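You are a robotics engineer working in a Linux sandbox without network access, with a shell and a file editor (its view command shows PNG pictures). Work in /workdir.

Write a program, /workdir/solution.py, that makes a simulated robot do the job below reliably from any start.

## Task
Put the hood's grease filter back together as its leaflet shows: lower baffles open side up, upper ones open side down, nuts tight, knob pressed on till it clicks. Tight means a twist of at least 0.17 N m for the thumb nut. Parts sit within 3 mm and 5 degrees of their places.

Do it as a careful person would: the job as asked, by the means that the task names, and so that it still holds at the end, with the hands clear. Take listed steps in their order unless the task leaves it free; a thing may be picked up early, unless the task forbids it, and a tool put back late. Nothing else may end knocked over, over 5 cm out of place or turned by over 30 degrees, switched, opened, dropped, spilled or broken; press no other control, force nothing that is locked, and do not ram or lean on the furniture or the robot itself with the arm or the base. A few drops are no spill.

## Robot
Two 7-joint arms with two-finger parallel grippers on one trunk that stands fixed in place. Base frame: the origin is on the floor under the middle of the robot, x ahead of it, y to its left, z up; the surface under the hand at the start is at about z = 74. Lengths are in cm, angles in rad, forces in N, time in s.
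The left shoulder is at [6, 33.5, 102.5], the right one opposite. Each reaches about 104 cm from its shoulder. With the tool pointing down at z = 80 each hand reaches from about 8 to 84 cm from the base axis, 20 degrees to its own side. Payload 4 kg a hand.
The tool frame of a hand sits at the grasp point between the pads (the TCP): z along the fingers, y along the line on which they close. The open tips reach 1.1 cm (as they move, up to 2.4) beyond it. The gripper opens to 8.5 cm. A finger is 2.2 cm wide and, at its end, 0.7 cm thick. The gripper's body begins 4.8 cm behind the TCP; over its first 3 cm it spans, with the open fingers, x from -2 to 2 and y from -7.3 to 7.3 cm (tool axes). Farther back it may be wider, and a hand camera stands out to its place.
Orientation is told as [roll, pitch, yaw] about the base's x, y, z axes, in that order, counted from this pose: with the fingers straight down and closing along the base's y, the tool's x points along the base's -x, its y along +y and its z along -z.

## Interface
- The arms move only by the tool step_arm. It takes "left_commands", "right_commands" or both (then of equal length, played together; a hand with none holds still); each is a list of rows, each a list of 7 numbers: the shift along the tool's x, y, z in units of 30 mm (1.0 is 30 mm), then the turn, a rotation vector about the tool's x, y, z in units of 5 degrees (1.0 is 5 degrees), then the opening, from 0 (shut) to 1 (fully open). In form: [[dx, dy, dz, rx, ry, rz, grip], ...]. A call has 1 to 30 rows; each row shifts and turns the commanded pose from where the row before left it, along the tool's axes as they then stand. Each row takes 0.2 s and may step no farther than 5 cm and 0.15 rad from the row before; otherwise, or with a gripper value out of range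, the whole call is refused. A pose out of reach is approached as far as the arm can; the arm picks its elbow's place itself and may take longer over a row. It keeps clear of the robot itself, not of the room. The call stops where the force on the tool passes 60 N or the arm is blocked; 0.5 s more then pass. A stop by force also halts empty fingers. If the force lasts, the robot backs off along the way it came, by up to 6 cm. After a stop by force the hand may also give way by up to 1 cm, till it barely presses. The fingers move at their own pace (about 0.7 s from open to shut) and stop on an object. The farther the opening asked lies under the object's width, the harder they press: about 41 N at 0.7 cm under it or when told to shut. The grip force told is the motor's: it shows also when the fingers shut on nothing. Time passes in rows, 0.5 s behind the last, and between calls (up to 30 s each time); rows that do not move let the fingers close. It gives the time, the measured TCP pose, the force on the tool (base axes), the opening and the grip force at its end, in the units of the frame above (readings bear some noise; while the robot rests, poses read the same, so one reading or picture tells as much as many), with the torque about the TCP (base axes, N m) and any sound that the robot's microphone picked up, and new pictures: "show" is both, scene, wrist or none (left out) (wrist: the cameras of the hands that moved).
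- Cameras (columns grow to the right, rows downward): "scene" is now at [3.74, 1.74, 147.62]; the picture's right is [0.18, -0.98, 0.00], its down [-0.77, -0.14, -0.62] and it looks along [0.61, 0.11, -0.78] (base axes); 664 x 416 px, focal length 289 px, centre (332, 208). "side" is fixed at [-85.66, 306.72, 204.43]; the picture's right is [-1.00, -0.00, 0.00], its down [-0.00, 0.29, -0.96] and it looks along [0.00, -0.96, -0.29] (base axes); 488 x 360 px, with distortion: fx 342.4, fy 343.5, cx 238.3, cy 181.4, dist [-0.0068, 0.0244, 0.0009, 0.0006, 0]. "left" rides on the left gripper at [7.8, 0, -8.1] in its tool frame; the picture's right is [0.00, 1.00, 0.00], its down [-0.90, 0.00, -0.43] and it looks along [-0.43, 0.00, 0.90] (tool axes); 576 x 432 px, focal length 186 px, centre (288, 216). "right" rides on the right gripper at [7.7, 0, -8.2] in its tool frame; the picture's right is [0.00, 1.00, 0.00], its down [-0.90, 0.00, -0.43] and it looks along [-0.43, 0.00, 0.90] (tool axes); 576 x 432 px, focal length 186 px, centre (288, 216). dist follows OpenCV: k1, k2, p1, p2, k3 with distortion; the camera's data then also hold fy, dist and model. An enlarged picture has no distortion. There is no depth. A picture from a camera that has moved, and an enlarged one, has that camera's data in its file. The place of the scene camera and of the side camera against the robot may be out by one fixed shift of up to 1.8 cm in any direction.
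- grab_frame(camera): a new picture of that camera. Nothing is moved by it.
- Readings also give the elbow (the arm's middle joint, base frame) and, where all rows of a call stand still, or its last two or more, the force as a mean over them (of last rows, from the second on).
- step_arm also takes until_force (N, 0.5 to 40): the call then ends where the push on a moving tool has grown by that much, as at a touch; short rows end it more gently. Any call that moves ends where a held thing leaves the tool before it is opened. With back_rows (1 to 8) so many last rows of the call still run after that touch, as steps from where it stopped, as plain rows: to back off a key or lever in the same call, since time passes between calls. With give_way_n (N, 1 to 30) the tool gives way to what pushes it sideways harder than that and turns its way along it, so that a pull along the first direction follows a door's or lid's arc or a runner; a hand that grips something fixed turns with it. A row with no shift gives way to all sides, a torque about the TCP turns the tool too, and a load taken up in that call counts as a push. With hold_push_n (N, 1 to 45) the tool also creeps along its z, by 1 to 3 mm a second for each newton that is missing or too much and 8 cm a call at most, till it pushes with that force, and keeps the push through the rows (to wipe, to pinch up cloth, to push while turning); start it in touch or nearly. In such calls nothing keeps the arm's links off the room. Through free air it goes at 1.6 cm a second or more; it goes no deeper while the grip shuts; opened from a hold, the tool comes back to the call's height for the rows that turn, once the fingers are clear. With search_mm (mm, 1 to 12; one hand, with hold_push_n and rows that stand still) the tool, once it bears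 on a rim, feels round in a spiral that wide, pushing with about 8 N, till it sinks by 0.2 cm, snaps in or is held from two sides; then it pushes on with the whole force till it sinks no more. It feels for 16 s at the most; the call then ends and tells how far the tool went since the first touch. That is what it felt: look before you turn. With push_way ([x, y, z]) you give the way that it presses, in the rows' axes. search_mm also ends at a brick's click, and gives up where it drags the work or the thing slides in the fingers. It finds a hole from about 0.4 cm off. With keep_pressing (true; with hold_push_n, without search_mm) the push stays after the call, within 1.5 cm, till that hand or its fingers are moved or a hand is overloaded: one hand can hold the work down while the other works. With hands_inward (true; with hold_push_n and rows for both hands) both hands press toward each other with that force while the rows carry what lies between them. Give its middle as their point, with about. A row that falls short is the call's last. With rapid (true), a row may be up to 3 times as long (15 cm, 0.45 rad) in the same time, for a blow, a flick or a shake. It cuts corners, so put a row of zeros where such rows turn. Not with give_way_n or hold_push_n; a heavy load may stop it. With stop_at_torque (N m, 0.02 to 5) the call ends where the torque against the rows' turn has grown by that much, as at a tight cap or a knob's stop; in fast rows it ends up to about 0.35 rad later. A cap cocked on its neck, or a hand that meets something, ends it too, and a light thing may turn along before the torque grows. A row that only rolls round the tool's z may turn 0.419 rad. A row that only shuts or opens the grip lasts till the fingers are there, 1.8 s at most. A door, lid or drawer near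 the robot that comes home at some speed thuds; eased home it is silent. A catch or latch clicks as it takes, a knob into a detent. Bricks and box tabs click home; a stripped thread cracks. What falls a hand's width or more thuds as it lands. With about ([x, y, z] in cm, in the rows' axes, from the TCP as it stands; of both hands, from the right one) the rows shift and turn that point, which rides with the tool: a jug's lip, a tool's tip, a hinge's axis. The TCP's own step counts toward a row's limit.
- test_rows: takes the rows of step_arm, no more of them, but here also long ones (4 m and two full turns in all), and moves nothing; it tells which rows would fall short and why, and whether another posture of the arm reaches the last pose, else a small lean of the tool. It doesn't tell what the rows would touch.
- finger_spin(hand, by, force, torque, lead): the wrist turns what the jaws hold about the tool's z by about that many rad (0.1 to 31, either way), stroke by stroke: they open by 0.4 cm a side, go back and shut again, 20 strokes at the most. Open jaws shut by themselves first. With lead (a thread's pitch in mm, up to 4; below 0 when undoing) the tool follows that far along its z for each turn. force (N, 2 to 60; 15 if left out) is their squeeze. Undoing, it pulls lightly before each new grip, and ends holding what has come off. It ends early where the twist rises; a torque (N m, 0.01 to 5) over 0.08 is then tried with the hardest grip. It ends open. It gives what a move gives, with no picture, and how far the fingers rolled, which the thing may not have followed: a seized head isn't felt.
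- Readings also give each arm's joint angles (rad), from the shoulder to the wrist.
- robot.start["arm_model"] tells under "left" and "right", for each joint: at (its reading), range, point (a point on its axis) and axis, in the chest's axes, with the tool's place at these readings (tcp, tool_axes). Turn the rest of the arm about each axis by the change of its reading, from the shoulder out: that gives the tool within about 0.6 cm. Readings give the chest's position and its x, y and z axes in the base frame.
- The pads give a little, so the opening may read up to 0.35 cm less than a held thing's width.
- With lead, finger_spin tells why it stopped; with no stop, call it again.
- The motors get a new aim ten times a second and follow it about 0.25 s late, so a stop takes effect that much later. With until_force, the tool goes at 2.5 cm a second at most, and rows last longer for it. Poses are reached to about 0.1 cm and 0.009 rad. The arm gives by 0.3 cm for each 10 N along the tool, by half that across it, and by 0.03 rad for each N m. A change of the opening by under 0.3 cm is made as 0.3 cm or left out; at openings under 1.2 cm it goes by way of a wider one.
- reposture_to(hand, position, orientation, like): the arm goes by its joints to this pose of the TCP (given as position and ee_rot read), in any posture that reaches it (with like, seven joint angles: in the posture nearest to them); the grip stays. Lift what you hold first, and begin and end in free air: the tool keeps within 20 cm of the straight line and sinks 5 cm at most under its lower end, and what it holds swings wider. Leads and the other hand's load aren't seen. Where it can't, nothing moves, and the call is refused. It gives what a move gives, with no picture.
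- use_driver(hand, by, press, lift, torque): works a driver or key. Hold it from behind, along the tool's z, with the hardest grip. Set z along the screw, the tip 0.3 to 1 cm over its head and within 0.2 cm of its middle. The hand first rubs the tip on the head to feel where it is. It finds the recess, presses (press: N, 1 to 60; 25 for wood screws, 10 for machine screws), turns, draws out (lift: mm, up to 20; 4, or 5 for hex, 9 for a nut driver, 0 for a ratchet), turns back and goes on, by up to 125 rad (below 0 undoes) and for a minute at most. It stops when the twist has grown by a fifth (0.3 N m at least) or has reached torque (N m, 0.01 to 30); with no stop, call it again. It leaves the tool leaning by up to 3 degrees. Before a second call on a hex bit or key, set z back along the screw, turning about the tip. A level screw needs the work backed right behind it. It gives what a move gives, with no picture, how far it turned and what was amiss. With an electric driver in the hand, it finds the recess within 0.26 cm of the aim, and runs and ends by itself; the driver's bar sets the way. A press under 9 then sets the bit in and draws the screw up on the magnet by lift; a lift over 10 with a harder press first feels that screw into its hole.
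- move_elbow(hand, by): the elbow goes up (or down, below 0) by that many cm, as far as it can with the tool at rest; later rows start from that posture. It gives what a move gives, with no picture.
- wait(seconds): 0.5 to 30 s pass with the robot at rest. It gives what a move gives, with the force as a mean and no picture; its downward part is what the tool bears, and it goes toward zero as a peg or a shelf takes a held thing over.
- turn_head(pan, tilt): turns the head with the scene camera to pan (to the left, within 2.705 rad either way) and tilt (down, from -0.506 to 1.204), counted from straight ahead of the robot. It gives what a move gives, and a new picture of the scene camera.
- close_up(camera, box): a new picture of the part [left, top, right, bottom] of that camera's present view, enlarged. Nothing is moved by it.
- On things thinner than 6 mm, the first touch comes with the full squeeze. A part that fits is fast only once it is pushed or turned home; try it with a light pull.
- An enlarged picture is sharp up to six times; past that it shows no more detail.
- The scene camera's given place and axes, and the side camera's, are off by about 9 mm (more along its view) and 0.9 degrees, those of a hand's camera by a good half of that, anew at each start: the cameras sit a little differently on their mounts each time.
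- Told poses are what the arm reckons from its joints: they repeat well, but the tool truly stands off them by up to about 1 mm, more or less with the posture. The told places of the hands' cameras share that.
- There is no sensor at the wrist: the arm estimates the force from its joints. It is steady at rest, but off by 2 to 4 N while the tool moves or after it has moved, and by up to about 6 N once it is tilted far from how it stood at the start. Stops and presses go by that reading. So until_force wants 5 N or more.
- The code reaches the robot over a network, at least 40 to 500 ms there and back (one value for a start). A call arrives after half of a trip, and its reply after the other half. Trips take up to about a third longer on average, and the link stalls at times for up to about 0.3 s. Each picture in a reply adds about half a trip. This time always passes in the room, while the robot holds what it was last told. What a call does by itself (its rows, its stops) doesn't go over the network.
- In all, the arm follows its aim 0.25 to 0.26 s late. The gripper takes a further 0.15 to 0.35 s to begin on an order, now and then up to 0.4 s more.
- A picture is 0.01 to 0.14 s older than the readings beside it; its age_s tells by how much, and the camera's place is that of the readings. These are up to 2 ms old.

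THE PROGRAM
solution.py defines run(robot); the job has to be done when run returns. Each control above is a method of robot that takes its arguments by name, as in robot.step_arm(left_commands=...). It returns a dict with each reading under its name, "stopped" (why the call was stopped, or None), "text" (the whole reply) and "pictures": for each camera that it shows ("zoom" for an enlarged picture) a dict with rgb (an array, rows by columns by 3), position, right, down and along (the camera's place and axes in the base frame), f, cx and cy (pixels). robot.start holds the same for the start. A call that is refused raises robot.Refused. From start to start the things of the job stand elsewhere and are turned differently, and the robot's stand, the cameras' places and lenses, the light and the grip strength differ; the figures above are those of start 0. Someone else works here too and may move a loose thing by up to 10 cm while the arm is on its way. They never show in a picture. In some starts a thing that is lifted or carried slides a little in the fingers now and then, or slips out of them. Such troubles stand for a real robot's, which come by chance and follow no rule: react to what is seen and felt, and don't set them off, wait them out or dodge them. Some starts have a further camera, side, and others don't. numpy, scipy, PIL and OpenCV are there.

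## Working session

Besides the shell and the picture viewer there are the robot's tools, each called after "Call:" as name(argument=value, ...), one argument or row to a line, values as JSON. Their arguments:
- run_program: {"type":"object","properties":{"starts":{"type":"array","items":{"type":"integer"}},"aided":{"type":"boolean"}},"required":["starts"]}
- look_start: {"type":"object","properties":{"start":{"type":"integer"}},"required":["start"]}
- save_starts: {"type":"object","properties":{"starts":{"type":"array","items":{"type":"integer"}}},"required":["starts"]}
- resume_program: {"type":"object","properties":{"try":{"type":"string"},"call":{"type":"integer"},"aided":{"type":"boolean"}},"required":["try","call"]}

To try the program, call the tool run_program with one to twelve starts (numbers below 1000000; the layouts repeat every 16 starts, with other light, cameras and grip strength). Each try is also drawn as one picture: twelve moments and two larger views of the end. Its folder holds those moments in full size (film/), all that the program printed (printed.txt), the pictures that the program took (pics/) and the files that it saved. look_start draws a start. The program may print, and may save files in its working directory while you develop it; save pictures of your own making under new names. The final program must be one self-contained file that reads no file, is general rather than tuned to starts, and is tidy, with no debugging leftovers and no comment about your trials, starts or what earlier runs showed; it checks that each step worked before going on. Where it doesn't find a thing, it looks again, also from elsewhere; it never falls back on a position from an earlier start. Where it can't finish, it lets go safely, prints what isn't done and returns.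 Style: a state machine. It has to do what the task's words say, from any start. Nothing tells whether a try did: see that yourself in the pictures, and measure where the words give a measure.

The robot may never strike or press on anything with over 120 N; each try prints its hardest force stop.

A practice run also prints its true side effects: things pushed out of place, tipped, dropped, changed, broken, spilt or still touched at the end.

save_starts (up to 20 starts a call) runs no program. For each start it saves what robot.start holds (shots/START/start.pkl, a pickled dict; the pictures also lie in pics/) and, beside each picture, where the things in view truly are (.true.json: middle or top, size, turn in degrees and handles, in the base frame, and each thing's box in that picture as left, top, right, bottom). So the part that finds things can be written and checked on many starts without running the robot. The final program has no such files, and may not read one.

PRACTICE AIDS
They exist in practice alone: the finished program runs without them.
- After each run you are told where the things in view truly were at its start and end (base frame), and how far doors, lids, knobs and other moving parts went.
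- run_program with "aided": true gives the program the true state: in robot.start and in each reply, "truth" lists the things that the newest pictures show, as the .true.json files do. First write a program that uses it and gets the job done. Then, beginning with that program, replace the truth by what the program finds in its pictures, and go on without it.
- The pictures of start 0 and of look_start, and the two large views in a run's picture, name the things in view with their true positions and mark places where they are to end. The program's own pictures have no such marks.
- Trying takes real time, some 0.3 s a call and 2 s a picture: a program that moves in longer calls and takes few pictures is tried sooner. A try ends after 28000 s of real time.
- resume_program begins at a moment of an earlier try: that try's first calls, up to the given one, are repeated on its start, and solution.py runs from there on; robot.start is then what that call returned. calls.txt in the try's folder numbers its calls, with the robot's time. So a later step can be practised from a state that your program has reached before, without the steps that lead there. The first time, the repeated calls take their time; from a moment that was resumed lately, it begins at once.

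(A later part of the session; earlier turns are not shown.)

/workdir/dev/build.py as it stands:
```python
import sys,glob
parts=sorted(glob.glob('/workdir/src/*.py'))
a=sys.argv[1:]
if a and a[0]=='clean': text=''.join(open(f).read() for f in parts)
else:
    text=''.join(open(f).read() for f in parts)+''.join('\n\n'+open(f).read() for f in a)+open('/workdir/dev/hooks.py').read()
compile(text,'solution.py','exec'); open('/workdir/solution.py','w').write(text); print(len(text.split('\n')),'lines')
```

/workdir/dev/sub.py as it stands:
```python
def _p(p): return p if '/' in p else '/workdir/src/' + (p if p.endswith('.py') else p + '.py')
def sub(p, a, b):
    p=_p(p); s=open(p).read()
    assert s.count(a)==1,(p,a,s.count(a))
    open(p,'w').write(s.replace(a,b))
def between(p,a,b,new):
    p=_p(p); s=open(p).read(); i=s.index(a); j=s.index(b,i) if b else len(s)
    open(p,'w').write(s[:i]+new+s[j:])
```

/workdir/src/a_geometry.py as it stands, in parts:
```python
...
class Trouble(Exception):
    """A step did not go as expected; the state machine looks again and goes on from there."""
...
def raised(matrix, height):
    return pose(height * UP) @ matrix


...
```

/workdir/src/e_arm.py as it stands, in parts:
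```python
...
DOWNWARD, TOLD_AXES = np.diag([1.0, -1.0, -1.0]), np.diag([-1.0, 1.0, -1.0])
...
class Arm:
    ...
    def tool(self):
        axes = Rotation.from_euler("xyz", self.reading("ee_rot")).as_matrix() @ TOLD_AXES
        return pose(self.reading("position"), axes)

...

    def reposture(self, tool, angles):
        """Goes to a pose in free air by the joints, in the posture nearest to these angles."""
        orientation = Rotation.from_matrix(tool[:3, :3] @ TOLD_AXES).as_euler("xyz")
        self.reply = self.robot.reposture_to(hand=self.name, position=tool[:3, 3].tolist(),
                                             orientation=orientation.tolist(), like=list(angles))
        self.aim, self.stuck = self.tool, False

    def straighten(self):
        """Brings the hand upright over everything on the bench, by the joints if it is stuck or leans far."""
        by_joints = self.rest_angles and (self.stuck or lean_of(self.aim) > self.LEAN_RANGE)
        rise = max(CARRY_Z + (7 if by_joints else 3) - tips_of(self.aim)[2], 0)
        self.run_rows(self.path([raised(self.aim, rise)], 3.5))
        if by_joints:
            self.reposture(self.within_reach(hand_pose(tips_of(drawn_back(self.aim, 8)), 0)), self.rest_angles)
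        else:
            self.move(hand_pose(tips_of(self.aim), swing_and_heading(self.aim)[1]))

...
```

Call:
run_program(
  starts=[1,2,4,9,3,7],
  aided=true,
)

```text
start 1: the program ran to its end; ended at 636 s after 299 calls; force stops 0; side effects: none; picture: runs/018_start1/film.png
truly, at the start (base frame, cm): filter frame middle [69.5, 1.1, 77.2], turned -89.0 degrees; baffle middle [68.9, 18.6, 75.8], turned -89.0 degrees; baffle middle [68.8, 24.2, 75.8], turned -89.0 degrees; baffle middle [68.7, 29.8, 75.8], turned -89.0 degrees; baffle middle [68.7, 35.4, 75.8], turned -89.0 degrees; baffle middle [68.6, 41.0, 75.8], turned -89.0 degrees; baffle middle [69.2, -16.4, 75.8], turned 91.0 degrees; baffle middle [69.3, -22.2, 75.8], turned 91.0 degrees; baffle middle [69.3, -28.0, 75.8], turned 91.0 degrees; baffle middle [69.4, -33.8, 75.8], turned 91.0 degrees; clamp bar middle [55.1, 15.9, 75.6], turned -89.0 degrees; clamp bar middle [55.4, -14.1, 75.6], turned -89.0 degrees; thumb nut middle [42.8, 15.4, 74.7], turned -55.0 degrees; thumb nut middle [41.0, 0.4, 74.7], turned -8.0 degrees; thumb nut middle [49.9, -6.1, 75.9], turned -89.0 degrees; thumb nut middle [48.8, -15.4, 75.9], turned 39.0 degrees
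truly, at the end (base frame, cm): filter frame middle [69.5, 1.1, 77.2], turned -89.0 degrees; baffle middle [29.7, 8.7, 74.6], turned -179.0 degrees; baffle middle [68.8, 24.2, 75.8], turned -89.0 degrees; baffle middle [68.7, 29.8, 75.8], turned -89.0 degrees; baffle middle [68.7, 35.4, 75.8], turned -89.0 degrees; baffle middle [68.6, 41.0, 75.8], turned -89.0 degrees; baffle middle [69.2, -16.4, 75.8], turned 91.0 degrees; baffle middle [69.3, -22.2, 75.8], turned 91.0 degrees; baffle middle [69.3, -28.0, 75.8], turned 91.0 degrees; baffle middle [69.4, -33.8, 75.8], turned 91.0 degrees; clamp bar middle [55.1, 15.9, 75.6], turned -89.0 degrees; clamp bar middle [55.4, -14.1, 75.6], turned -89.0 degrees; thumb nut middle [42.8, 15.4, 74.7], turned -55.0 degrees; thumb nut middle [42.5, 1.1, 74.7], turned -24.0 degrees; thumb nut middle [49.9, -6.1, 75.9], turned -89.0 degrees; thumb nut middle [48.8, -15.4, 75.9], turned 39.0 degrees
cwd /workdir/runs/018_start1
Not done: lower baffle, lower baffle, lower baffle, lower baffle, lower baffle, upper baffle, upper baffle, upper baffle, upper baffle, clamp bar, clamp bar, th
real time 718 troubles 2 cpu 78

start 2: the program ran to its end; ended at 638 s after 313 calls; force stops 0; side effects: none; picture: runs/018_start2/film.png
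truly, at the start (base frame, cm): filter frame middle [70.5, 6.5, 77.2], turned -90.0 degrees; baffle middle [70.0, 24.0, 75.8], turned -90.0 degrees; baffle middle [70.0, 29.6, 75.8], turned -90.0 degrees; baffle middle [70.0, 35.2, 75.8], turned -90.0 degrees; baffle middle [70.0, 40.8, 75.8], turned -90.0 degrees; baffle middle [72.7, 53.1, 74.6], turned 86.0 degrees; baffle middle [70.0, -11.0, 75.8], turned 90.0 degrees; baffle middle [70.0, -16.8, 75.8], turned 90.0 degrees; baffle middle [70.0, -22.6, 75.8], turned 90.0 degrees; baffle middle [70.0, -28.4, 75.8], turned 90.0 degrees; clamp bar middle [56.2, 21.5, 75.6], turned -90.0 degrees; clamp bar middle [56.2, -8.5, 75.6], turned -90.0 degrees; thumb nut middle [50.8, 13.5, 75.9], turned -90.0 degrees; thumb nut middle [41.0, 15.2, 74.7], turned -16.0 degrees; thumb nut middle [45.2, 1.2, 74.7], turned -13.0 degrees; thumb nut middle [46.7, -12.4, 75.2], turned -95.0 degrees
truly, at the end (base frame, cm): filter frame middle [70.5, 6.5, 77.2], turned -90.0 degrees; baffle middle [35.0, 4.2, 74.6], turned -180.0 degrees; baffle middle [70.0, 29.6, 75.8], turned -90.0 degrees; baffle middle [70.0, 35.2, 75.8], turned -90.0 degrees; baffle middle [70.0, 40.8, 75.8], turned -90.0 degrees; baffle middle [72.7, 53.1, 74.6], turned 86.0 degrees; baffle middle [70.0, -11.0, 75.8], turned 90.0 degrees; baffle middle [70.0, -16.8, 75.8], turned 90.0 degrees; baffle middle [70.0, -22.6, 75.8], turned 90.0 degrees; baffle middle [70.0, -28.4, 75.8], turned 90.0 degrees; clamp bar middle [56.2, 21.5, 75.6], turned -90.0 degrees; clamp bar middle [56.2, -8.5, 75.6], turned -90.0 degrees; thumb nut middle [50.8, 13.5, 75.9], turned -90.0 degrees; thumb nut middle [41.0, 15.2, 74.7], turned -16.0 degrees; thumb nut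 middle [42.5, 2.7, 74.7], turned 25.0 degrees; thumb nut middle [46.7, -12.4, 75.2], turned -95.0 degrees
cwd /workdir/runs/018_start2
Not done: lower baffle, lower baffle, lower baffle, lower baffle, lower baffle, upper baffle, upper baffle, upper baffle, upper baffle, clamp bar, clamp bar, th
real time 761 troubles 1 cpu 59

start 4: the program ran to its end; ended at 670 s after 298 calls; force stops 0; side effects: none; picture: runs/018_start4/film.png
truly, at the start (base frame, cm): filter frame middle [70.5, 6.5, 77.2], turned -90.0 degrees; baffle middle [70.0, 24.0, 75.8], turned -90.0 degrees; baffle middle [70.0, 29.6, 75.8], turned -90.0 degrees; baffle middle [72.4, 36.3, 75.8], turned -89.0 degrees; baffle middle [70.0, 40.8, 75.8], turned -90.0 degrees; baffle middle [70.3, 49.3, 75.8], turned 71.0 degrees; baffle middle [70.0, -11.0, 75.8], turned 90.0 degrees; baffle middle [70.0, -16.8, 75.8], turned 90.0 degrees; baffle middle [70.0, -22.6, 75.8], turned 90.0 degrees; baffle middle [70.0, -28.4, 75.8], turned 90.0 degrees; clamp bar middle [56.2, 21.5, 75.6], turned -90.0 degrees; clamp bar middle [56.2, -8.5, 75.6], turned -90.0 degrees; thumb nut middle [45.0, 20.5, 74.7], turned -121.0 degrees; thumb nut middle [50.8, 20.5, 75.9], turned -90.0 degrees; thumb nut middle [44.0, 6.1, 74.7], turned 101.0 degrees; thumb nut middle [48.1, -5.0, 75.9], turned -46.0 degrees
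truly, at the end (base frame, cm): filter frame middle [70.5, 6.5, 77.2], turned -90.0 degrees; baffle middle [35.0, 10.0, 74.6], turned -180.0 degrees; baffle middle [70.0, 29.6, 75.8], turned -90.0 degrees; baffle middle [72.4, 36.3, 75.8], turned -89.0 degrees; baffle middle [70.0, 40.8, 75.8], turned -90.0 degrees; baffle middle [70.3, 49.3, 75.8], turned 71.0 degrees; baffle middle [70.0, -11.0, 75.8], turned 90.0 degrees; baffle middle [70.0, -16.8, 75.8], turned 90.0 degrees; baffle middle [70.0, -22.6, 75.8], turned 90.0 degrees; baffle middle [70.0, -28.4, 75.8], turned 90.0 degrees; clamp bar middle [56.2, 21.5, 75.6], turned -90.0 degrees; clamp bar middle [56.2, -8.5, 75.6], turned -90.0 degrees; thumb nut middle [45.0, 20.5, 74.7], turned -121.0 degrees; thumb nut middle [50.8, 20.5, 75.9], turned -90.0 degrees; thumb nut middle [44.0, 6.1, 74.7], turned 101.0 degrees; thumb nut middle [40.9, 1.0, 74.7], turned -46.0 degrees
cwd /workdir/runs/018_start4
Not done: lower baffle, lower baffle, lower baffle, lower baffle, lower baffle, upper baffle, upper baffle, upper baffle, upper baffle, clamp bar, clamp bar, th
real time 767 troubles 0 cpu 41

start 9: the program ran to its end; ended at 729 s after 319 calls; force stops 0; side effects: none; picture: runs/018_start9/film.png
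truly, at the start (base frame, cm): filter frame middle [75.5, 6.5, 77.2], turned -90.0 degrees; baffle middle [75.0, 24.0, 75.8], turned -90.0 degrees; baffle middle [75.0, 29.6, 75.8], turned -90.0 degrees; baffle middle [75.0, 35.2, 75.8], turned -90.0 degrees; baffle middle [75.0, 40.8, 75.8], turned -90.0 degrees; baffle middle [68.9, 50.2, 75.8], turned 88.0 degrees; baffle middle [75.0, -11.0, 75.8], turned 90.0 degrees; baffle middle [75.0, -16.8, 75.8], turned 90.0 degrees; baffle middle [75.0, -22.6, 75.8], turned 90.0 degrees; baffle middle [75.0, -28.4, 75.8], turned 90.0 degrees; clamp bar middle [61.2, 21.5, 75.6], turned -90.0 degrees; clamp bar middle [61.2, -8.5, 75.6], turned -90.0 degrees; thumb nut middle [47.2, 18.8, 74.7], turned -54.0 degrees; thumb nut middle [45.9, 12.8, 74.7], turned -97.0 degrees; thumb nut middle [46.3, 1.0, 74.7], turned 31.0 degrees; thumb nut middle [51.8, -5.6, 75.2], turned -107.0 degrees
truly, at the end (base frame, cm): filter frame middle [75.5, 6.5, 77.2], turned -90.0 degrees; baffle middle [75.0, 24.0, 75.8], turned -90.0 degrees; baffle middle [75.0, 29.6, 75.8], turned -90.0 degrees; baffle middle [75.0, 35.2, 75.8], turned -90.0 degrees; baffle middle [75.0, 40.8, 75.8], turned -90.0 degrees; baffle middle [68.9, 50.2, 75.8], turned 88.0 degrees; baffle middle [39.5, 10.1, 74.6], turned 180.0 degrees; baffle middle [75.0, -16.8, 75.8], turned 90.0 degrees; baffle middle [75.0, -22.6, 75.8], turned 90.0 degrees; baffle middle [75.0, -28.4, 75.8], turned 90.0 degrees; clamp bar middle [61.2, 21.5, 75.6], turned -90.0 degrees; clamp bar middle [61.2, -8.5, 75.6], turned -90.0 degrees; thumb nut middle [47.2, 18.8, 74.7], turned -54.0 degrees; thumb nut middle [45.9, 12.8, 74.7], turned -97.0 degrees; thumb nut middle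 [47.0, 1.0, 74.7], turned 70.0 degrees; thumb nut middle [51.8, -5.6, 75.2], turned -107.0 degrees
cwd /workdir/runs/018_start9
Not done: lower baffle, lower baffle, lower baffle, lower baffle, lower baffle, upper baffle, upper baffle, upper baffle, upper baffle, clamp bar, clamp bar, th
real time 815 troubles 1 cpu 56

start 3: the program ran to its end; ended at 592 s after 284 calls; force stops 0; side effects: none; picture: runs/018_start3/film.png
truly, at the start (base frame, cm): filter frame middle [70.5, 1.5, 77.2], turned -90.0 degrees; baffle middle [70.0, 19.0, 75.8], turned -90.0 degrees; baffle middle [70.0, 24.6, 75.8], turned -90.0 degrees; baffle middle [70.0, 30.2, 75.8], turned -90.0 degrees; baffle middle [70.0, 35.8, 75.8], turned -90.0 degrees; baffle middle [60.6, 44.7, 75.8], turned 114.0 degrees; baffle middle [70.0, -16.0, 75.8], turned 90.0 degrees; baffle middle [70.0, -21.8, 75.8], turned 90.0 degrees; baffle middle [70.0, -27.6, 75.8], turned 90.0 degrees; baffle middle [70.0, -33.4, 75.8], turned 90.0 degrees; clamp bar middle [56.2, 16.5, 75.6], turned -90.0 degrees; clamp bar middle [56.2, -13.5, 75.6], turned -90.0 degrees; thumb nut middle [50.8, 8.5, 75.9], turned -90.0 degrees; thumb nut middle [43.6, -4.8, 74.7], turned -29.0 degrees; thumb nut middle [42.8, -0.1, 74.7], turned 74.0 degrees; thumb nut middle [52.4, -15.9, 75.9], turned 78.0 degrees
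truly, at the end (base frame, cm): filter frame middle [70.5, 1.5, 77.2], turned -90.0 degrees; baffle middle [26.6, 4.3, 74.6], turned 179.0 degrees; baffle middle [70.0, 24.6, 75.8], turned -90.0 degrees; baffle middle [70.0, 30.2, 75.8], turned -90.0 degrees; baffle middle [70.0, 35.8, 75.8], turned -90.0 degrees; baffle middle [60.6, 44.7, 75.8], turned 114.0 degrees; baffle middle [70.0, -16.0, 75.8], turned 90.0 degrees; baffle middle [70.0, -21.8, 75.8], turned 90.0 degrees; baffle middle [70.0, -27.6, 75.8], turned 90.0 degrees; baffle middle [70.0, -33.4, 75.8], turned 90.0 degrees; clamp bar middle [56.2, 16.5, 75.6], turned -90.0 degrees; clamp bar middle [56.2, -13.5, 75.6], turned -90.0 degrees; thumb nut middle [50.8, 8.5, 75.9], turned -90.0 degrees; thumb nut middle [43.6, -4.8, 74.7], turned -29.0 degrees; thumb nut middle [42.4, 5.4, 74.7], turned 70.0 degrees; thumb nut middle [52.4, -15.9, 75.9], turned 78.0 degrees
cwd /workdir/runs/018_start3
Not done: lower baffle, lower baffle, lower baffle, lower baffle, lower baffle, upper baffle, upper baffle, upper baffle, upper baffle, clamp bar, clamp bar, th
real time 670 troubles 1 cpu 56

start 7: the program ran to its end; ended at 641 s after 300 calls; force stops 0; side effects: none; picture: runs/018_start7/film.png
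truly, at the start (base frame, cm): filter frame middle [75.5, -3.5, 77.2], turned -90.0 degrees; baffle middle [75.0, 14.0, 75.8], turned -90.0 degrees; baffle middle [75.0, 19.6, 75.8], turned -90.0 degrees; baffle middle [75.0, 25.2, 75.8], turned -90.0 degrees; baffle middle [75.0, 30.8, 75.8], turned -90.0 degrees; baffle middle [75.0, 36.4, 75.8], turned -90.0 degrees; baffle middle [75.0, -21.0, 75.8], turned 90.0 degrees; baffle middle [75.0, -26.8, 75.8], turned 90.0 degrees; baffle middle [75.0, -32.6, 75.8], turned 90.0 degrees; baffle middle [75.0, -38.4, 75.8], turned 90.0 degrees; clamp bar middle [61.2, 11.5, 75.6], turned -90.0 degrees; clamp bar middle [62.2, -26.6, 75.6], turned 95.0 degrees; thumb nut middle [48.7, 5.1, 74.7], turned 66.0 degrees; thumb nut middle [46.9, -7.7, 74.7], turned 153.0 degrees; thumb nut middle [46.2, -1.6, 74.7], turned -155.0 degrees; thumb nut middle [53.7, -23.3, 75.9], turned -85.0 degrees
truly, at the end (base frame, cm): filter frame middle [75.5, -3.5, 77.2], turned -90.0 degrees; baffle middle [42.7, 11.6, 74.6], turned -180.0 degrees; baffle middle [75.0, 19.6, 75.8], turned -90.0 degrees; baffle middle [75.0, 25.2, 75.8], turned -90.0 degrees; baffle middle [75.0, 30.8, 75.8], turned -90.0 degrees; baffle middle [75.0, 36.4, 75.8], turned -90.0 degrees; baffle middle [75.0, -21.0, 75.8], turned 90.0 degrees; baffle middle [75.0, -26.8, 75.8], turned 90.0 degrees; baffle middle [75.0, -32.6, 75.8], turned 90.0 degrees; baffle middle [75.0, -38.4, 75.8], turned 90.0 degrees; clamp bar middle [61.2, 11.5, 75.6], turned -90.0 degrees; clamp bar middle [62.2, -26.6, 75.6], turned 95.0 degrees; thumb nut middle [48.7, 5.1, 74.7], turned 66.0 degrees; thumb nut middle [46.9, -7.7, 74.7], turned 153.0 degrees; thumb nut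 middle [36.4, 9.9, 74.7], turned -156.0 degrees; thumb nut middle [53.7, -23.3, 75.9], turned -85.0 degrees
cwd /workdir/runs/018_start7
Not done: lower baffle, lower baffle, lower baffle, lower baffle, lower baffle, upper baffle, upper baffle, upper baffle, upper baffle, clamp bar, clamp bar, th
real time 739 troubles 1 cpu 56
```

```bash
cd /workdir; for n in 1 2 4 9 3 7; do echo == $n; grep -n "Trouble\|^grip\|CRASH" runs/018_start$n/trace.txt | cut -c1-130; done; for n in 1 2 4 9 3 7; do grep -o " r .* ey=[-0-9.]*" runs/018_start$n/trace.txt | sed 's/.*ey=//' | sort -n | head -1; done
```

```text
== 1
108:grip lower baffle left 0 3.0 0.0 [50. 10. 91.] 0.0
152:grip upper baffle left 0 3.0 0.0 [50. 10. 91.] 0.0
165:Trouble: the fingers hold 0.0 cm, not 3.0 cm
214:grip thumb nut left 0.0 2.47 0.0 [50. 10. 91.] 0.0
247:Trouble: stopped in row 9 (right hand): the held thing left the tool; the commanded pose is now the measured one
295:grip upturned thumb nut left 0.0 1.41 0.0 [50. 10. 91.] 0.0
340:grip knob left 0.0 2.3 0.0 [50. 10. 91.] 0.0
386:grip upturned knob left 0.0 1.58 0.0 [50. 10. 91.] 0.0
== 2
92:grip lower baffle left 0 3.0 0.0 [50. 10. 91.] 0.0
135:grip upper baffle left 0 3.0 0.0 [50. 10. 91.] 0.0
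186:grip thumb nut left 0.0 2.47 0.0 [50. 10. 91.] 0.0
235:grip upturned thumb nut left 0.0 1.41 0.0 [50. 10. 91.] 0.0
286:grip knob left 0.0 2.3 0.0 [50. 10. 91.] 0.0
312:Trouble: it found no way there; nothing moved
369:grip upturned knob left 0.0 1.58 0.0 [50. 10. 91.] 0.0
== 4
89:grip lower baffle left 0 3.0 0.0 [50. 10. 91.] 0.0
137:grip upper baffle left 0 3.0 0.0 [50. 10. 91.] 0.0
186:grip thumb nut left 0.0 2.47 0.0 [50. 10. 91.] 0.0
233:grip upturned thumb nut left 0.0 1.41 0.0 [50. 10. 91.] 0.0
283:grip knob left 0.0 2.3 0.0 [50. 10. 91.] 0.0
326:grip upturned knob left 0.0 1.58 0.0 [50. 10. 91.] 0.0
== 9
93:grip upper baffle right 0.2 3.0 0.0 [50. 10. 91.] 0.0
140:grip lower baffle left 0 3.0 0.0 [50. 10. 91.] 0.0
188:grip thumb nut left 0.0 2.47 0.0 [50. 10. 91.] 0.0
217:Trouble: it found no way there; nothing moved
273:grip upturned thumb nut left 0.0 1.41 0.0 [50. 10. 91.] 0.0
317:grip knob left 0.0 2.3 0.0 [50. 10. 91.] 0.0
367:grip upturned knob left 0.0 1.58 0.0 [50. 10. 91.] 0.0
== 3
90:grip lower baffle left 0 3.0 0.0 [50. 10. 91.] 0.0
135:grip upper baffle left 0 3.0 0.0 [50. 10. 91.] 0.0
144:Trouble: the upper baffle has moved
195:grip thumb nut left 0.0 2.47 0.0 [50. 10. 91.] 0.0
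242:grip upturned thumb nut left 0.0 1.41 0.0 [50. 10. 91.] 0.0
292:grip knob left 0.0 2.3 0.0 [50. 10. 91.] 0.0
339:grip upturned knob left 0.0 1.58 0.0 [50. 10. 91.] 0.0
== 7
89:grip lower baffle left 0.2 3.0 0.0 [50. 10. 91.] 0.0
139:grip upper baffle left 0 3.0 0.0 [50. 10. 91.] 0.0
150:Trouble: it found no way there; nothing moved
204:grip thumb nut left 0.0 2.47 0.0 [50. 10. 91.] 0.0
255:grip upturned thumb nut left 0.0 1.41 0.0 [50. 10. 91.] 0.0
299:grip knob left 0.0 2.3 0.0 [50. 10. 91.] 0.0
347:grip upturned knob left 0.0 1.58 0.0 [50. 10. 91.] 0.0
-39.09
-38.82
-39.22
-38.8
-39.89
-39.79
```

View /workdir/runs/018_start3/film.png

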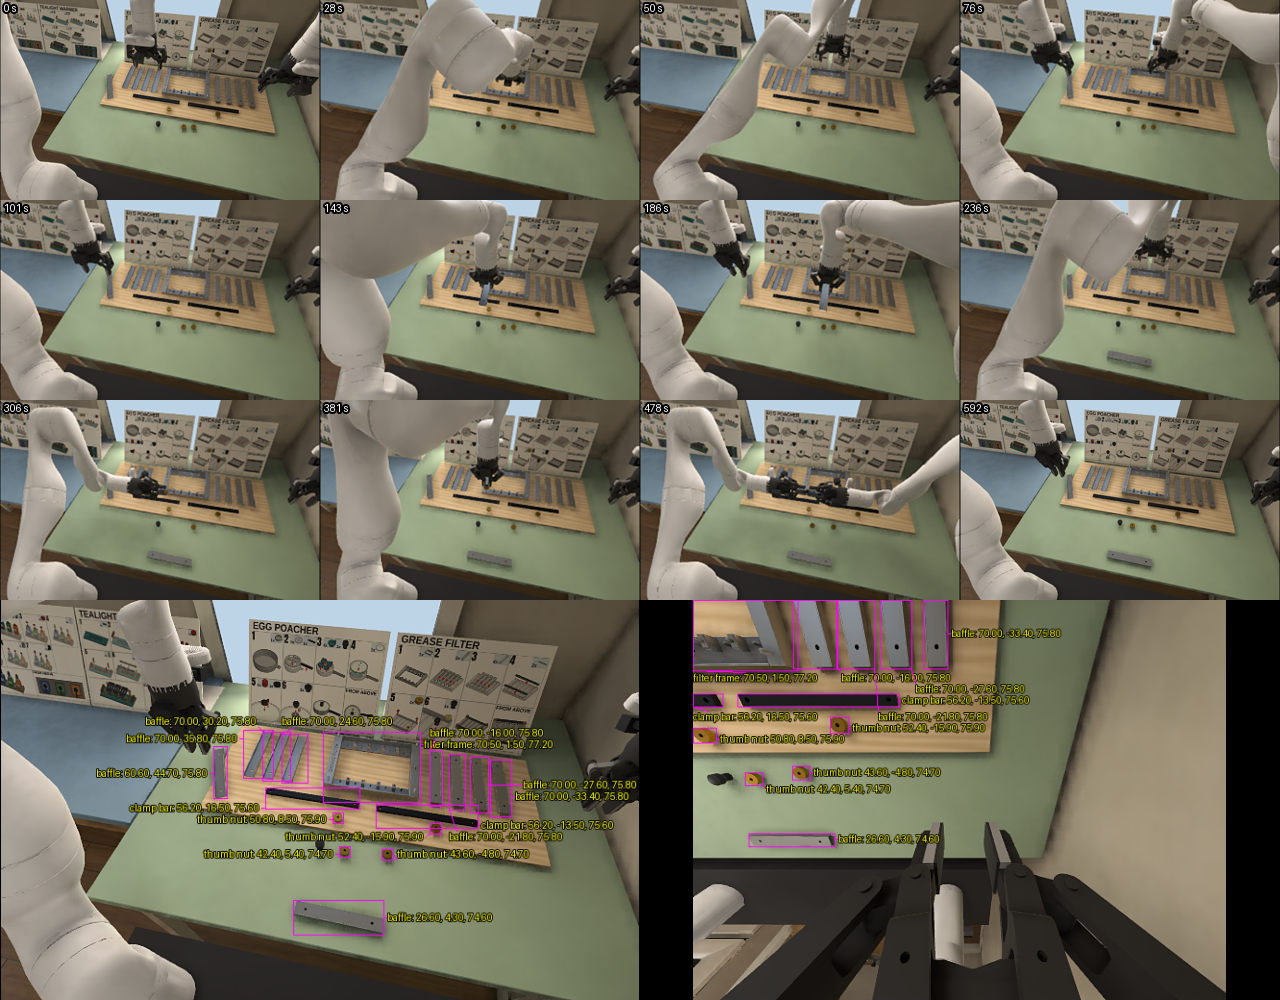

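```bash
cd /workdir; sed -n 152,172p runs/018_start1/trace.txt | cut -c1-230; echo; sed -n 304,322p runs/018_start2/trace.txt | cut -c1-230; echo;  sed -n 145,158p runs/018_start7/trace.txt | cut -c1-230; echo; sed -n 136,145p runs/018_start3/trace.txt | cut -c1-230
```

```text
grip upper baffle left 0 3.0 0.0 [50. 10. 91.] 0.0
  [100] t=217.8 r step_a n=4  p=[41.06, -3.29, 92.4] r=[-0.002, 0.152, -1.573] F=[-0.2, 0.0, -1.4] w=5.0 g=0.2 ey=-26.5 J=[0.4, 0.4, -0.3, 1.7, 0.0, 0.9, 0.9] 
  [101] t=218.6 r step_a n=1  p=[41.05, -3.29, 92.37] r=[-0.003, 0.152, -1.573] F=[-0.3, 0.0, -1.3] w=5.0 g=0.0 ey=-26.5 J=[0.4, 0.4, -0.3, 1.7, 0.0, 0.9, 0.9] 
  [102] t=219.6 r step_a n=2  p=[41.01, -2.99, 92.38] r=[-0.003, -0.002, -1.576] F=[-0.3, -1.2, -0.5] w=5.0 g=0.0 ey=-23.2 J=[0.5, 0.5, -0.2, 1.6, 0.1, 1.0, 0.7] 
  [103] t=221.4 r step_a n=6  p=[43.07, -17.62, 96.21] r=[0.0, -0.002, -2.25] F=[-0.5, 1.7, -0.5] w=5.0 g=0.1 ey=-29.21 J=[0.3, 0.3, -0.1, 1.8, 0.0, 1.1, 0.5] 
  [104] t=223.7 r step_a n=8  p=[45.88, -37.06, 101.34] r=[0.002, 0.0, 3.136] F=[-0.6, 1.2, -0.1] w=5.0 g=0.1 ey=-32.91 J=[0.1, 0.3, 0.2, 1.7, -0.1, 1.2, 0.2] 
  [105] t=226.5 l step_a n=8  p=[40.76, 22.29, 93.34] r=[0.072, 0.061, 2.41] F=[-0.2, -0.7, 0.4] w=4.28 g=0.2 ey=31.01 J=[0.2, 0.3, 0.0, 2.0, -0.1, 0.9, 0.6] 
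  [106] t=229.4 l step_a n=11  p=[35.01, 5.42, 81.42] r=[0.003, 0.208, 1.576] F=[0.6, -1.0, 1.1] w=4.33 g=0.0 ey=24.71 J=[0.4, 0.5, -0.3, 2.1, -0.1, 0.4, 1.0] 
    fit#58 v22 UPPER q=0.86 at [35.002, 4.112, 74.087, 0.0, -0.001, -1.566] d=[-0.04, -0.096, 0.011, 0.0, -0.0, -0.001]
  [108] t=231.1 l step_a n=3  p=[34.83, 4.95, 78.7] r=[-0.002, 0.204, 1.576] F=[-0.5, -0.9, -0.2] w=4.28 g=0.1 ey=23.0 J=[0.5, 0.6, -0.3, 2.1, -0.1, 0.3, 1.0] 
  [109] t=232.2 l step_a n=2  p=[35.09, 4.96, 78.8] r=[-0.003, 0.206, 1.576] F=[0.5, -1.1, 0.2] w=4.28 g=0.1 ey=23.11 J=[0.5, 0.6, -0.3, 2.1, -0.1, 0.3, 1.0] 
  [110] t=233.5 l step_a n=3 {'until_force': 9} p=[35.1, 4.62, 77.04] r=[-0.002, 0.195, 1.575] F=[0.7, -0.5, 0.2] w=4.28 g=0.0 ey=21.71 J=[0.5, 0.6, -0.2, 2.1, -0.1, 0.3, 1.0] 
  [111] t=235.1 l step_a n=1  p=[35.09, 4.63, 77.04] r=[-0.002, 0.195, 1.576] F=[0.7, -0.5, 0.2] w=0.0 g=19.0 ey=21.71 J=[0.5, 0.6, -0.2, 2.1, -0.1, 0.3, 1.0] 
Trouble: the fingers hold 0.0 cm, not 3.0 cm
state recover
  [112] t=236.2 l step_a n=2  p=[35.09, 4.63, 77.04] r=[-0.002, 0.195, 1.576] F=[0.7, -0.5, 0.3] w=0.0 g=19.4 ey=21.71 J=[0.5, 0.6, -0.2, 2.1, -0.1, 0.3, 1.0] 
  [113] t=237.6 l step_a n=4  p=[35.07, 5.49, 81.45] r=[-0.002, 0.195, 1.576] F=[-0.4, -0.5, 0.2] w=0.0 g=19.2 ey=24.5 J=[0.4, 0.5, -0.3, 2.1, -0.1, 0.4, 1.0] 
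  [114] t=238.7 l step_a n=2  p=[35.05, 5.53, 85.97] r=[-0.004, 0.195, 1.576] F=[0.3, -0.8, -0.9] w=0.0 g=19.4 ey=26.5 J=[0.4, 0.4, -0.3, 2.1, -0.1, 0.5, 1.0] 
  [115] t=239.7 l step_a n=2  p=[35.09, 4.99, 85.93] r=[0.005, 0.007, 1.574] F=[0.3, -0.5, 1.3] w=0.0 g=19.0 ey=21.79 J=[0.6, 0.5, -0.2, 1.9, 0.1, 0.7, 0.7] 
  [116] t=241.8 l step_a n=7  p=[40.64, 21.02, 93.6] r=[0.005, 0.001, 2.36] F=[-0.3, -1.5, 0.4] w=0.0 g=19.3 ey=29.29 J=[0.4, 0.3, 0.1, 1.9, -0.0, 0.9, 0.5] 
  [117] t=243.9 l step_a n=7  p=[46.19, 37.02, 101.16] r=[0.007, 0.0, 3.14] F=[0.2, -0.2, -0.5] w=0.0 g=19.5 ey=31.59 J=[0.2, 0.3, 0.4, 1.7, -0.1, 1.2, 0.2] 

  [241] t=478.3 r step_a n=3 {'until_force': 9} p=[50.04, 7.19, 90.98] r=[-1.573, 0.007, -3.135] F=[-1.5, -3.3, -1.2] w=2.97 g=0.1 ey=-30.81 J=[0.1, 1.1, -0.2, 1.8, -1.7, 1.4, 1.4] 
  [242] t=479.5 r step_a n=1  p=[50.04, 7.2, 90.97] r=[-1.573, 0.007, -3.135] F=[-2.4, -3.6, -1.6] w=1.55 g=27.0 ey=-30.81 J=[0.1, 1.1, -0.2, 1.8, -1.7, 1.4, 1.4] 
  [243] t=480.6 l step_a n=1  p=[50.11, 12.23, 91.01] r=[1.571, 0.0, -3.141] F=[-1.6, 1.1, 0.0] w=2.84 g=0.1 ey=42.58 J=[-0.2, 1.1, -0.0, 1.8, -1.3, 1.6, 1.3] 
  [244] t=482.0 l step_a n=4  p=[50.1, 16.69, 90.99] r=[1.571, 0.0, -3.141] F=[-1.4, 0.0, 0.3] w=2.84 g=0.0 ey=44.89 J=[-0.3, 1.1, 0.0, 1.8, -1.3, 1.7, 1.3] 
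  [245] t=482.8 l step_a n=1  p=[50.11, 16.68, 90.98] r=[1.571, 0.0, -3.141] F=[-1.3, 0.0, 0.4] w=2.84 g=0.0 ey=44.89 J=[-0.3, 1.1, 0.0, 1.7, -1.3, 1.7, 1.3] 
  [246] t=487.7 l repost n=0 {'position': [50.10668114016028, 22.279998900381102, 93.37885943005932], 'orientation': [0.0, 0.0, 3.141592653589793], 'like': [0.079, 0.25, 0.234, 1.677, -0.063, 1.218, 0.171]} p=[50.13, 22.29, 93.41]
  [247] t=490.0 l step_a n=5  p=[46.01, 36.94, 101.38] r=[0.002, 0.0, -3.14] F=[1.5, 0.5, 1.3] w=2.84 g=0.1 ey=32.41 J=[0.1, 0.3, 0.3, 1.7, -0.1, 1.2, 0.2] 
  [248] t=490.8 r step_a n=1  p=[50.05, 7.19, 90.98] r=[-1.573, 0.007, -3.135] F=[-1.2, -2.2, -1.2] w=1.55 g=27.3 ey=-30.81 J=[0.1, 1.1, -0.2, 1.8, -1.7, 1.4, 1.4] 
Trouble: it found no way there; nothing moved
state recover
  [249] t=491.8 r step_a n=2  p=[50.05, 7.19, 90.98] r=[-1.573, 0.007, -3.135] F=[-1.4, -2.1, -1.1] w=1.55 g=26.6 ey=-30.81 J=[0.1, 1.1, -0.2, 1.8, -1.7, 1.4, 1.4] 
  [250] t=492.5 r step_a n=1  p=[50.05, 7.19, 90.98] r=[-1.573, 0.007, -3.135] F=[-1.4, -1.9, -0.8] w=1.55 g=27.0 ey=-30.81 J=[0.1, 1.1, -0.2, 1.8, -1.7, 1.4, 1.4] 
  [251] t=499.3 r repost n=0 {'position': [50.08700488436433, 1.5901358626681765, 93.36765974238192], 'orientation': [0.0, 0.0, 3.141592653589793], 'like': [0.068, 0.255, 0.222, 1.676, -0.061, 1.216, 0.162]} p=[50.1, 1.57, 93.35] 
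  [252] t=504.3 r step_a n=22 {'until_force': 7} p=[50.1, 1.6, 87.89] r=[-0.004, 0.003, -3.138] F=[0.9, 0.6, 0.8] w=1.55 g=26.6 ey=-13.19 J=[0.8, 0.7, 0.2, 1.3, -0.2, 1.1, -0.5] 
  [253] t=509.2 r step_a n=22 {'until_force': 7} p=[50.11, 1.55, 82.34] r=[-0.004, 0.003, -3.138] F=[-1.4, 1.5, 1.3] w=1.55 g=27.1 ey=-11.9 J=[0.8, 0.8, 0.2, 1.4, -0.2, 1.0, -0.5] 
  [254] t=513.0 r step_a n=23 {'until_force': 7} p=[50.1, 1.64, 79.18] r=[-0.004, 0.003, -3.136] F=[-1.4, 1.5, 2.7] w=1.55 g=26.2 ey=-10.99 J=[0.8, 0.9, 0.2, 1.4, -0.2, 0.9, -0.5] stopped in row 16 (right hand): the force on the t
  [255] t=513.9 r step_a n=1  p=[50.1, 1.64, 79.17] r=[-0.004, 0.003, -3.136] F=[-1.3, 1.4, 2.5] w=2.05 g=0.1 ey=-10.99 J=[0.8, 0.9, 0.2, 1.4, -0.2, 0.9, -0.5] 
  [256] t=515.3 r step_a n=4  p=[50.11, 1.59, 83.66] r=[-0.004, 0.003, -3.136] F=[1.3, 1.7, 1.0] w=2.05 g=0.1 ey=-12.3 J=[0.8, 0.8, 0.2, 1.4, -0.2, 1.0, -0.5] 
  [257] t=516.0 r step_a n=1  p=[50.11, 1.59, 85.86] r=[-0.004, 0.005, -3.136] F=[0.0, 1.9, 1.3] w=2.05 g=0.0 ey=-12.82 J=[0.8, 0.8, 0.2, 1.4, -0.2, 1.0, -0.5] 

  [110] t=236.1 l step_a n=6  p=[42.59, 12.05, 83.49] r=[-0.003, 0.203, 1.576] F=[-0.8, -1.6, -0.9] w=2.99 g=36.8 ey=24.59 J=[0.4, 0.5, 0.1, 2.0, -0.4, 0.6, 1.5] 
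  [111] t=238.6 l step_a n=8  p=[46.1, 10.97, 89.79] r=[-0.002, 0.147, 2.358] F=[0.3, -1.1, 0.2] w=2.99 g=36.6 ey=20.0 J=[0.8, 0.4, 0.5, 1.9, -0.4, 0.8, 0.6] 
  [112] t=241.3 l step_a n=10  p=[49.56, 9.92, 95.96] r=[-0.001, 0.204, 3.138] F=[-0.2, 0.3, 0.1] w=2.99 g=37.4 ey=15.99 J=[1.1, 0.5, 0.8, 1.7, -0.3, 0.9, -0.2] 
state turn_over
    fit#41 v23 UPPER q=0.92 at [50.0, 9.923, 93.04, 0.001, -0.003, -0.003] d=[-0.048, 0.002, -0.001, -0.0, 0.001, 0.0]
Trouble: it found no way there; nothing moved
state recover
  [114] t=243.1 l step_a n=2  p=[49.57, 9.92, 95.96] r=[-0.002, 0.204, -3.136] F=[-0.1, -0.7, -1.4] w=2.99 g=36.6 ey=15.89 J=[1.1, 0.5, 0.8, 1.7, -0.3, 0.9, -0.2] 
  [115] t=244.1 l step_a n=2  p=[49.56, 9.95, 97.98] r=[-0.002, 0.204, -3.138] F=[-1.5, -0.5, -0.9] w=2.99 g=37.0 ey=16.7 J=[1.1, 0.4, 0.8, 1.7, -0.3, 1.0, -0.2] 
  [116] t=246.4 l step_a n=8  p=[46.06, 10.99, 90.65] r=[0.0, 0.142, 2.355] F=[2.7, -1.2, 0.9] w=2.99 g=36.5 ey=20.0 J=[0.8, 0.4, 0.5, 1.8, -0.4, 0.8, 0.6] 
  [117] t=249.1 l step_a n=10  p=[42.52, 12.03, 83.42] r=[-0.002, 0.207, 1.574] F=[1.6, -1.5, 1.7] w=2.99 g=36.8 ey=24.11 J=[0.5, 0.5, 0.1, 2.0, -0.5, 0.6, 1.6] 
  [118] t=255.2 l step_a n=27 {'until_force': 7} p=[42.61, 12.01, 77.03] r=[-0.002, 0.206, 1.576] F=[-0.7, -2.1, 5.0] w=2.99 g=37.2 ey=23.51 J=[0.4, 0.7, 0.0, 2.0, -0.5, 0.4, 1.7] 
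  [119] t=256.9 l step_a n=1  p=[42.6, 12.03, 77.03] r=[0.0, 0.206, 1.576] F=[-0.1, -1.8, -0.1] w=3.47 g=0.0 ey=23.51 J=[0.4, 0.7, 0.0, 2.0, -0.5, 0.4, 1.7] 
  [120] t=258.4 l step_a n=4  p=[42.56, 12.91, 81.22] r=[-0.002, 0.206, 1.574] F=[0.4, -2.3, -0.4] w=3.47 g=0.1 ey=24.61 J=[0.4, 0.6, 0.1, 2.0, -0.5, 0.5, 1.6] 

  [101] t=210.3 r step_a n=4  p=[40.85, -3.67, 91.97] r=[-0.002, 0.15, -1.585] F=[0.7, 0.6, -2.2] w=5.0 g=0.0 ey=-29.19 J=[0.2, 0.5, -0.5, 1.8, 0.2, 0.9, 0.7] 
  [102] t=211.2 r step_a n=1  p=[40.86, -3.67, 91.97] r=[-0.002, 0.15, -1.585] F=[0.8, 0.6, -2.3] w=5.0 g=0.1 ey=-29.19 J=[0.2, 0.5, -0.5, 1.8, 0.2, 0.9, 0.7] 
  [103] t=212.2 r step_a n=2  p=[40.8, -3.32, 91.97] r=[0.0, 0.0, -1.585] F=[2.4, 0.1, -1.6] w=5.0 g=0.2 ey=-25.69 J=[0.4, 0.5, -0.5, 1.7, 0.3, 1.0, 0.6] 
  [104] t=214.0 r step_a n=6  p=[43.12, -18.97, 96.3] r=[-0.002, 0.004, -2.304] F=[0.8, 1.2, -0.7] w=5.0 g=0.0 ey=-31.9 J=[0.1, 0.3, -0.3, 1.8, 0.1, 1.1, 0.4] 
  [105] t=216.2 r step_a n=7  p=[45.99, -37.06, 101.44] r=[0.0, -0.002, 3.14] F=[1.1, 0.9, -1.0] w=5.0 g=0.1 ey=-34.88 J=[-0.1, 0.3, -0.0, 1.7, 0.0, 1.2, 0.1] 
  [106] t=219.0 l step_a n=8  p=[40.9, 22.12, 93.37] r=[0.065, 0.061, 2.407] F=[-1.1, 0.5, -1.7] w=4.33 g=0.1 ey=26.3 J=[0.7, 0.3, 0.5, 2.0, -0.3, 0.9, 0.8] 
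  [107] t=221.9 l step_a n=11  p=[35.14, 5.3, 81.23] r=[-0.002, 0.195, 1.56] F=[0.5, -0.9, -0.8] w=4.33 g=0.1 ey=19.39 J=[0.7, 0.5, 0.1, 2.1, -0.5, 0.4, 1.4] 
    fit#40 v22 UPPER q=0.00 at [34.972, 4.015, 74.046, 0.001, 0.002, -1.583] d=[-0.008, 0.004, 0.0, -0.0, 0.0, -0.0]
Trouble: the upper baffle has moved
state recover
```

```bash
cd /workdir/dev; cat > e1.py <<'EOF'
from sub import *
between('e_arm', '    def reposture(self, tool, angles):', '    def straighten(self):', '''    def reposture(self, tool, angles):
        """Goes to about this pose in free air by the joints, in the posture nearest to these angles."""
        orientation = Rotation.from_matrix(tool[:3, :3] @ TOLD_AXES).as_euler("xyz").tolist()
        for rise in (0, 0.3, 0.6, 0.9, 3):
            try:
                self.reply = self.robot.reposture_to(hand=self.name, position=raised(tool, rise)[:3, 3].tolist(),
                                                     orientation=orientation, like=list(angles))
            except self.robot.Refused:
                continue
            self.aim, self.stuck = self.tool, False
            return
        raise Trouble(f"the {self.name} arm finds no way to its aim")

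''')
EOF
python3 e1.py; cd ..; python3 dev/build.py; cp -r src old/src_019
```

```text
1866 lines
```

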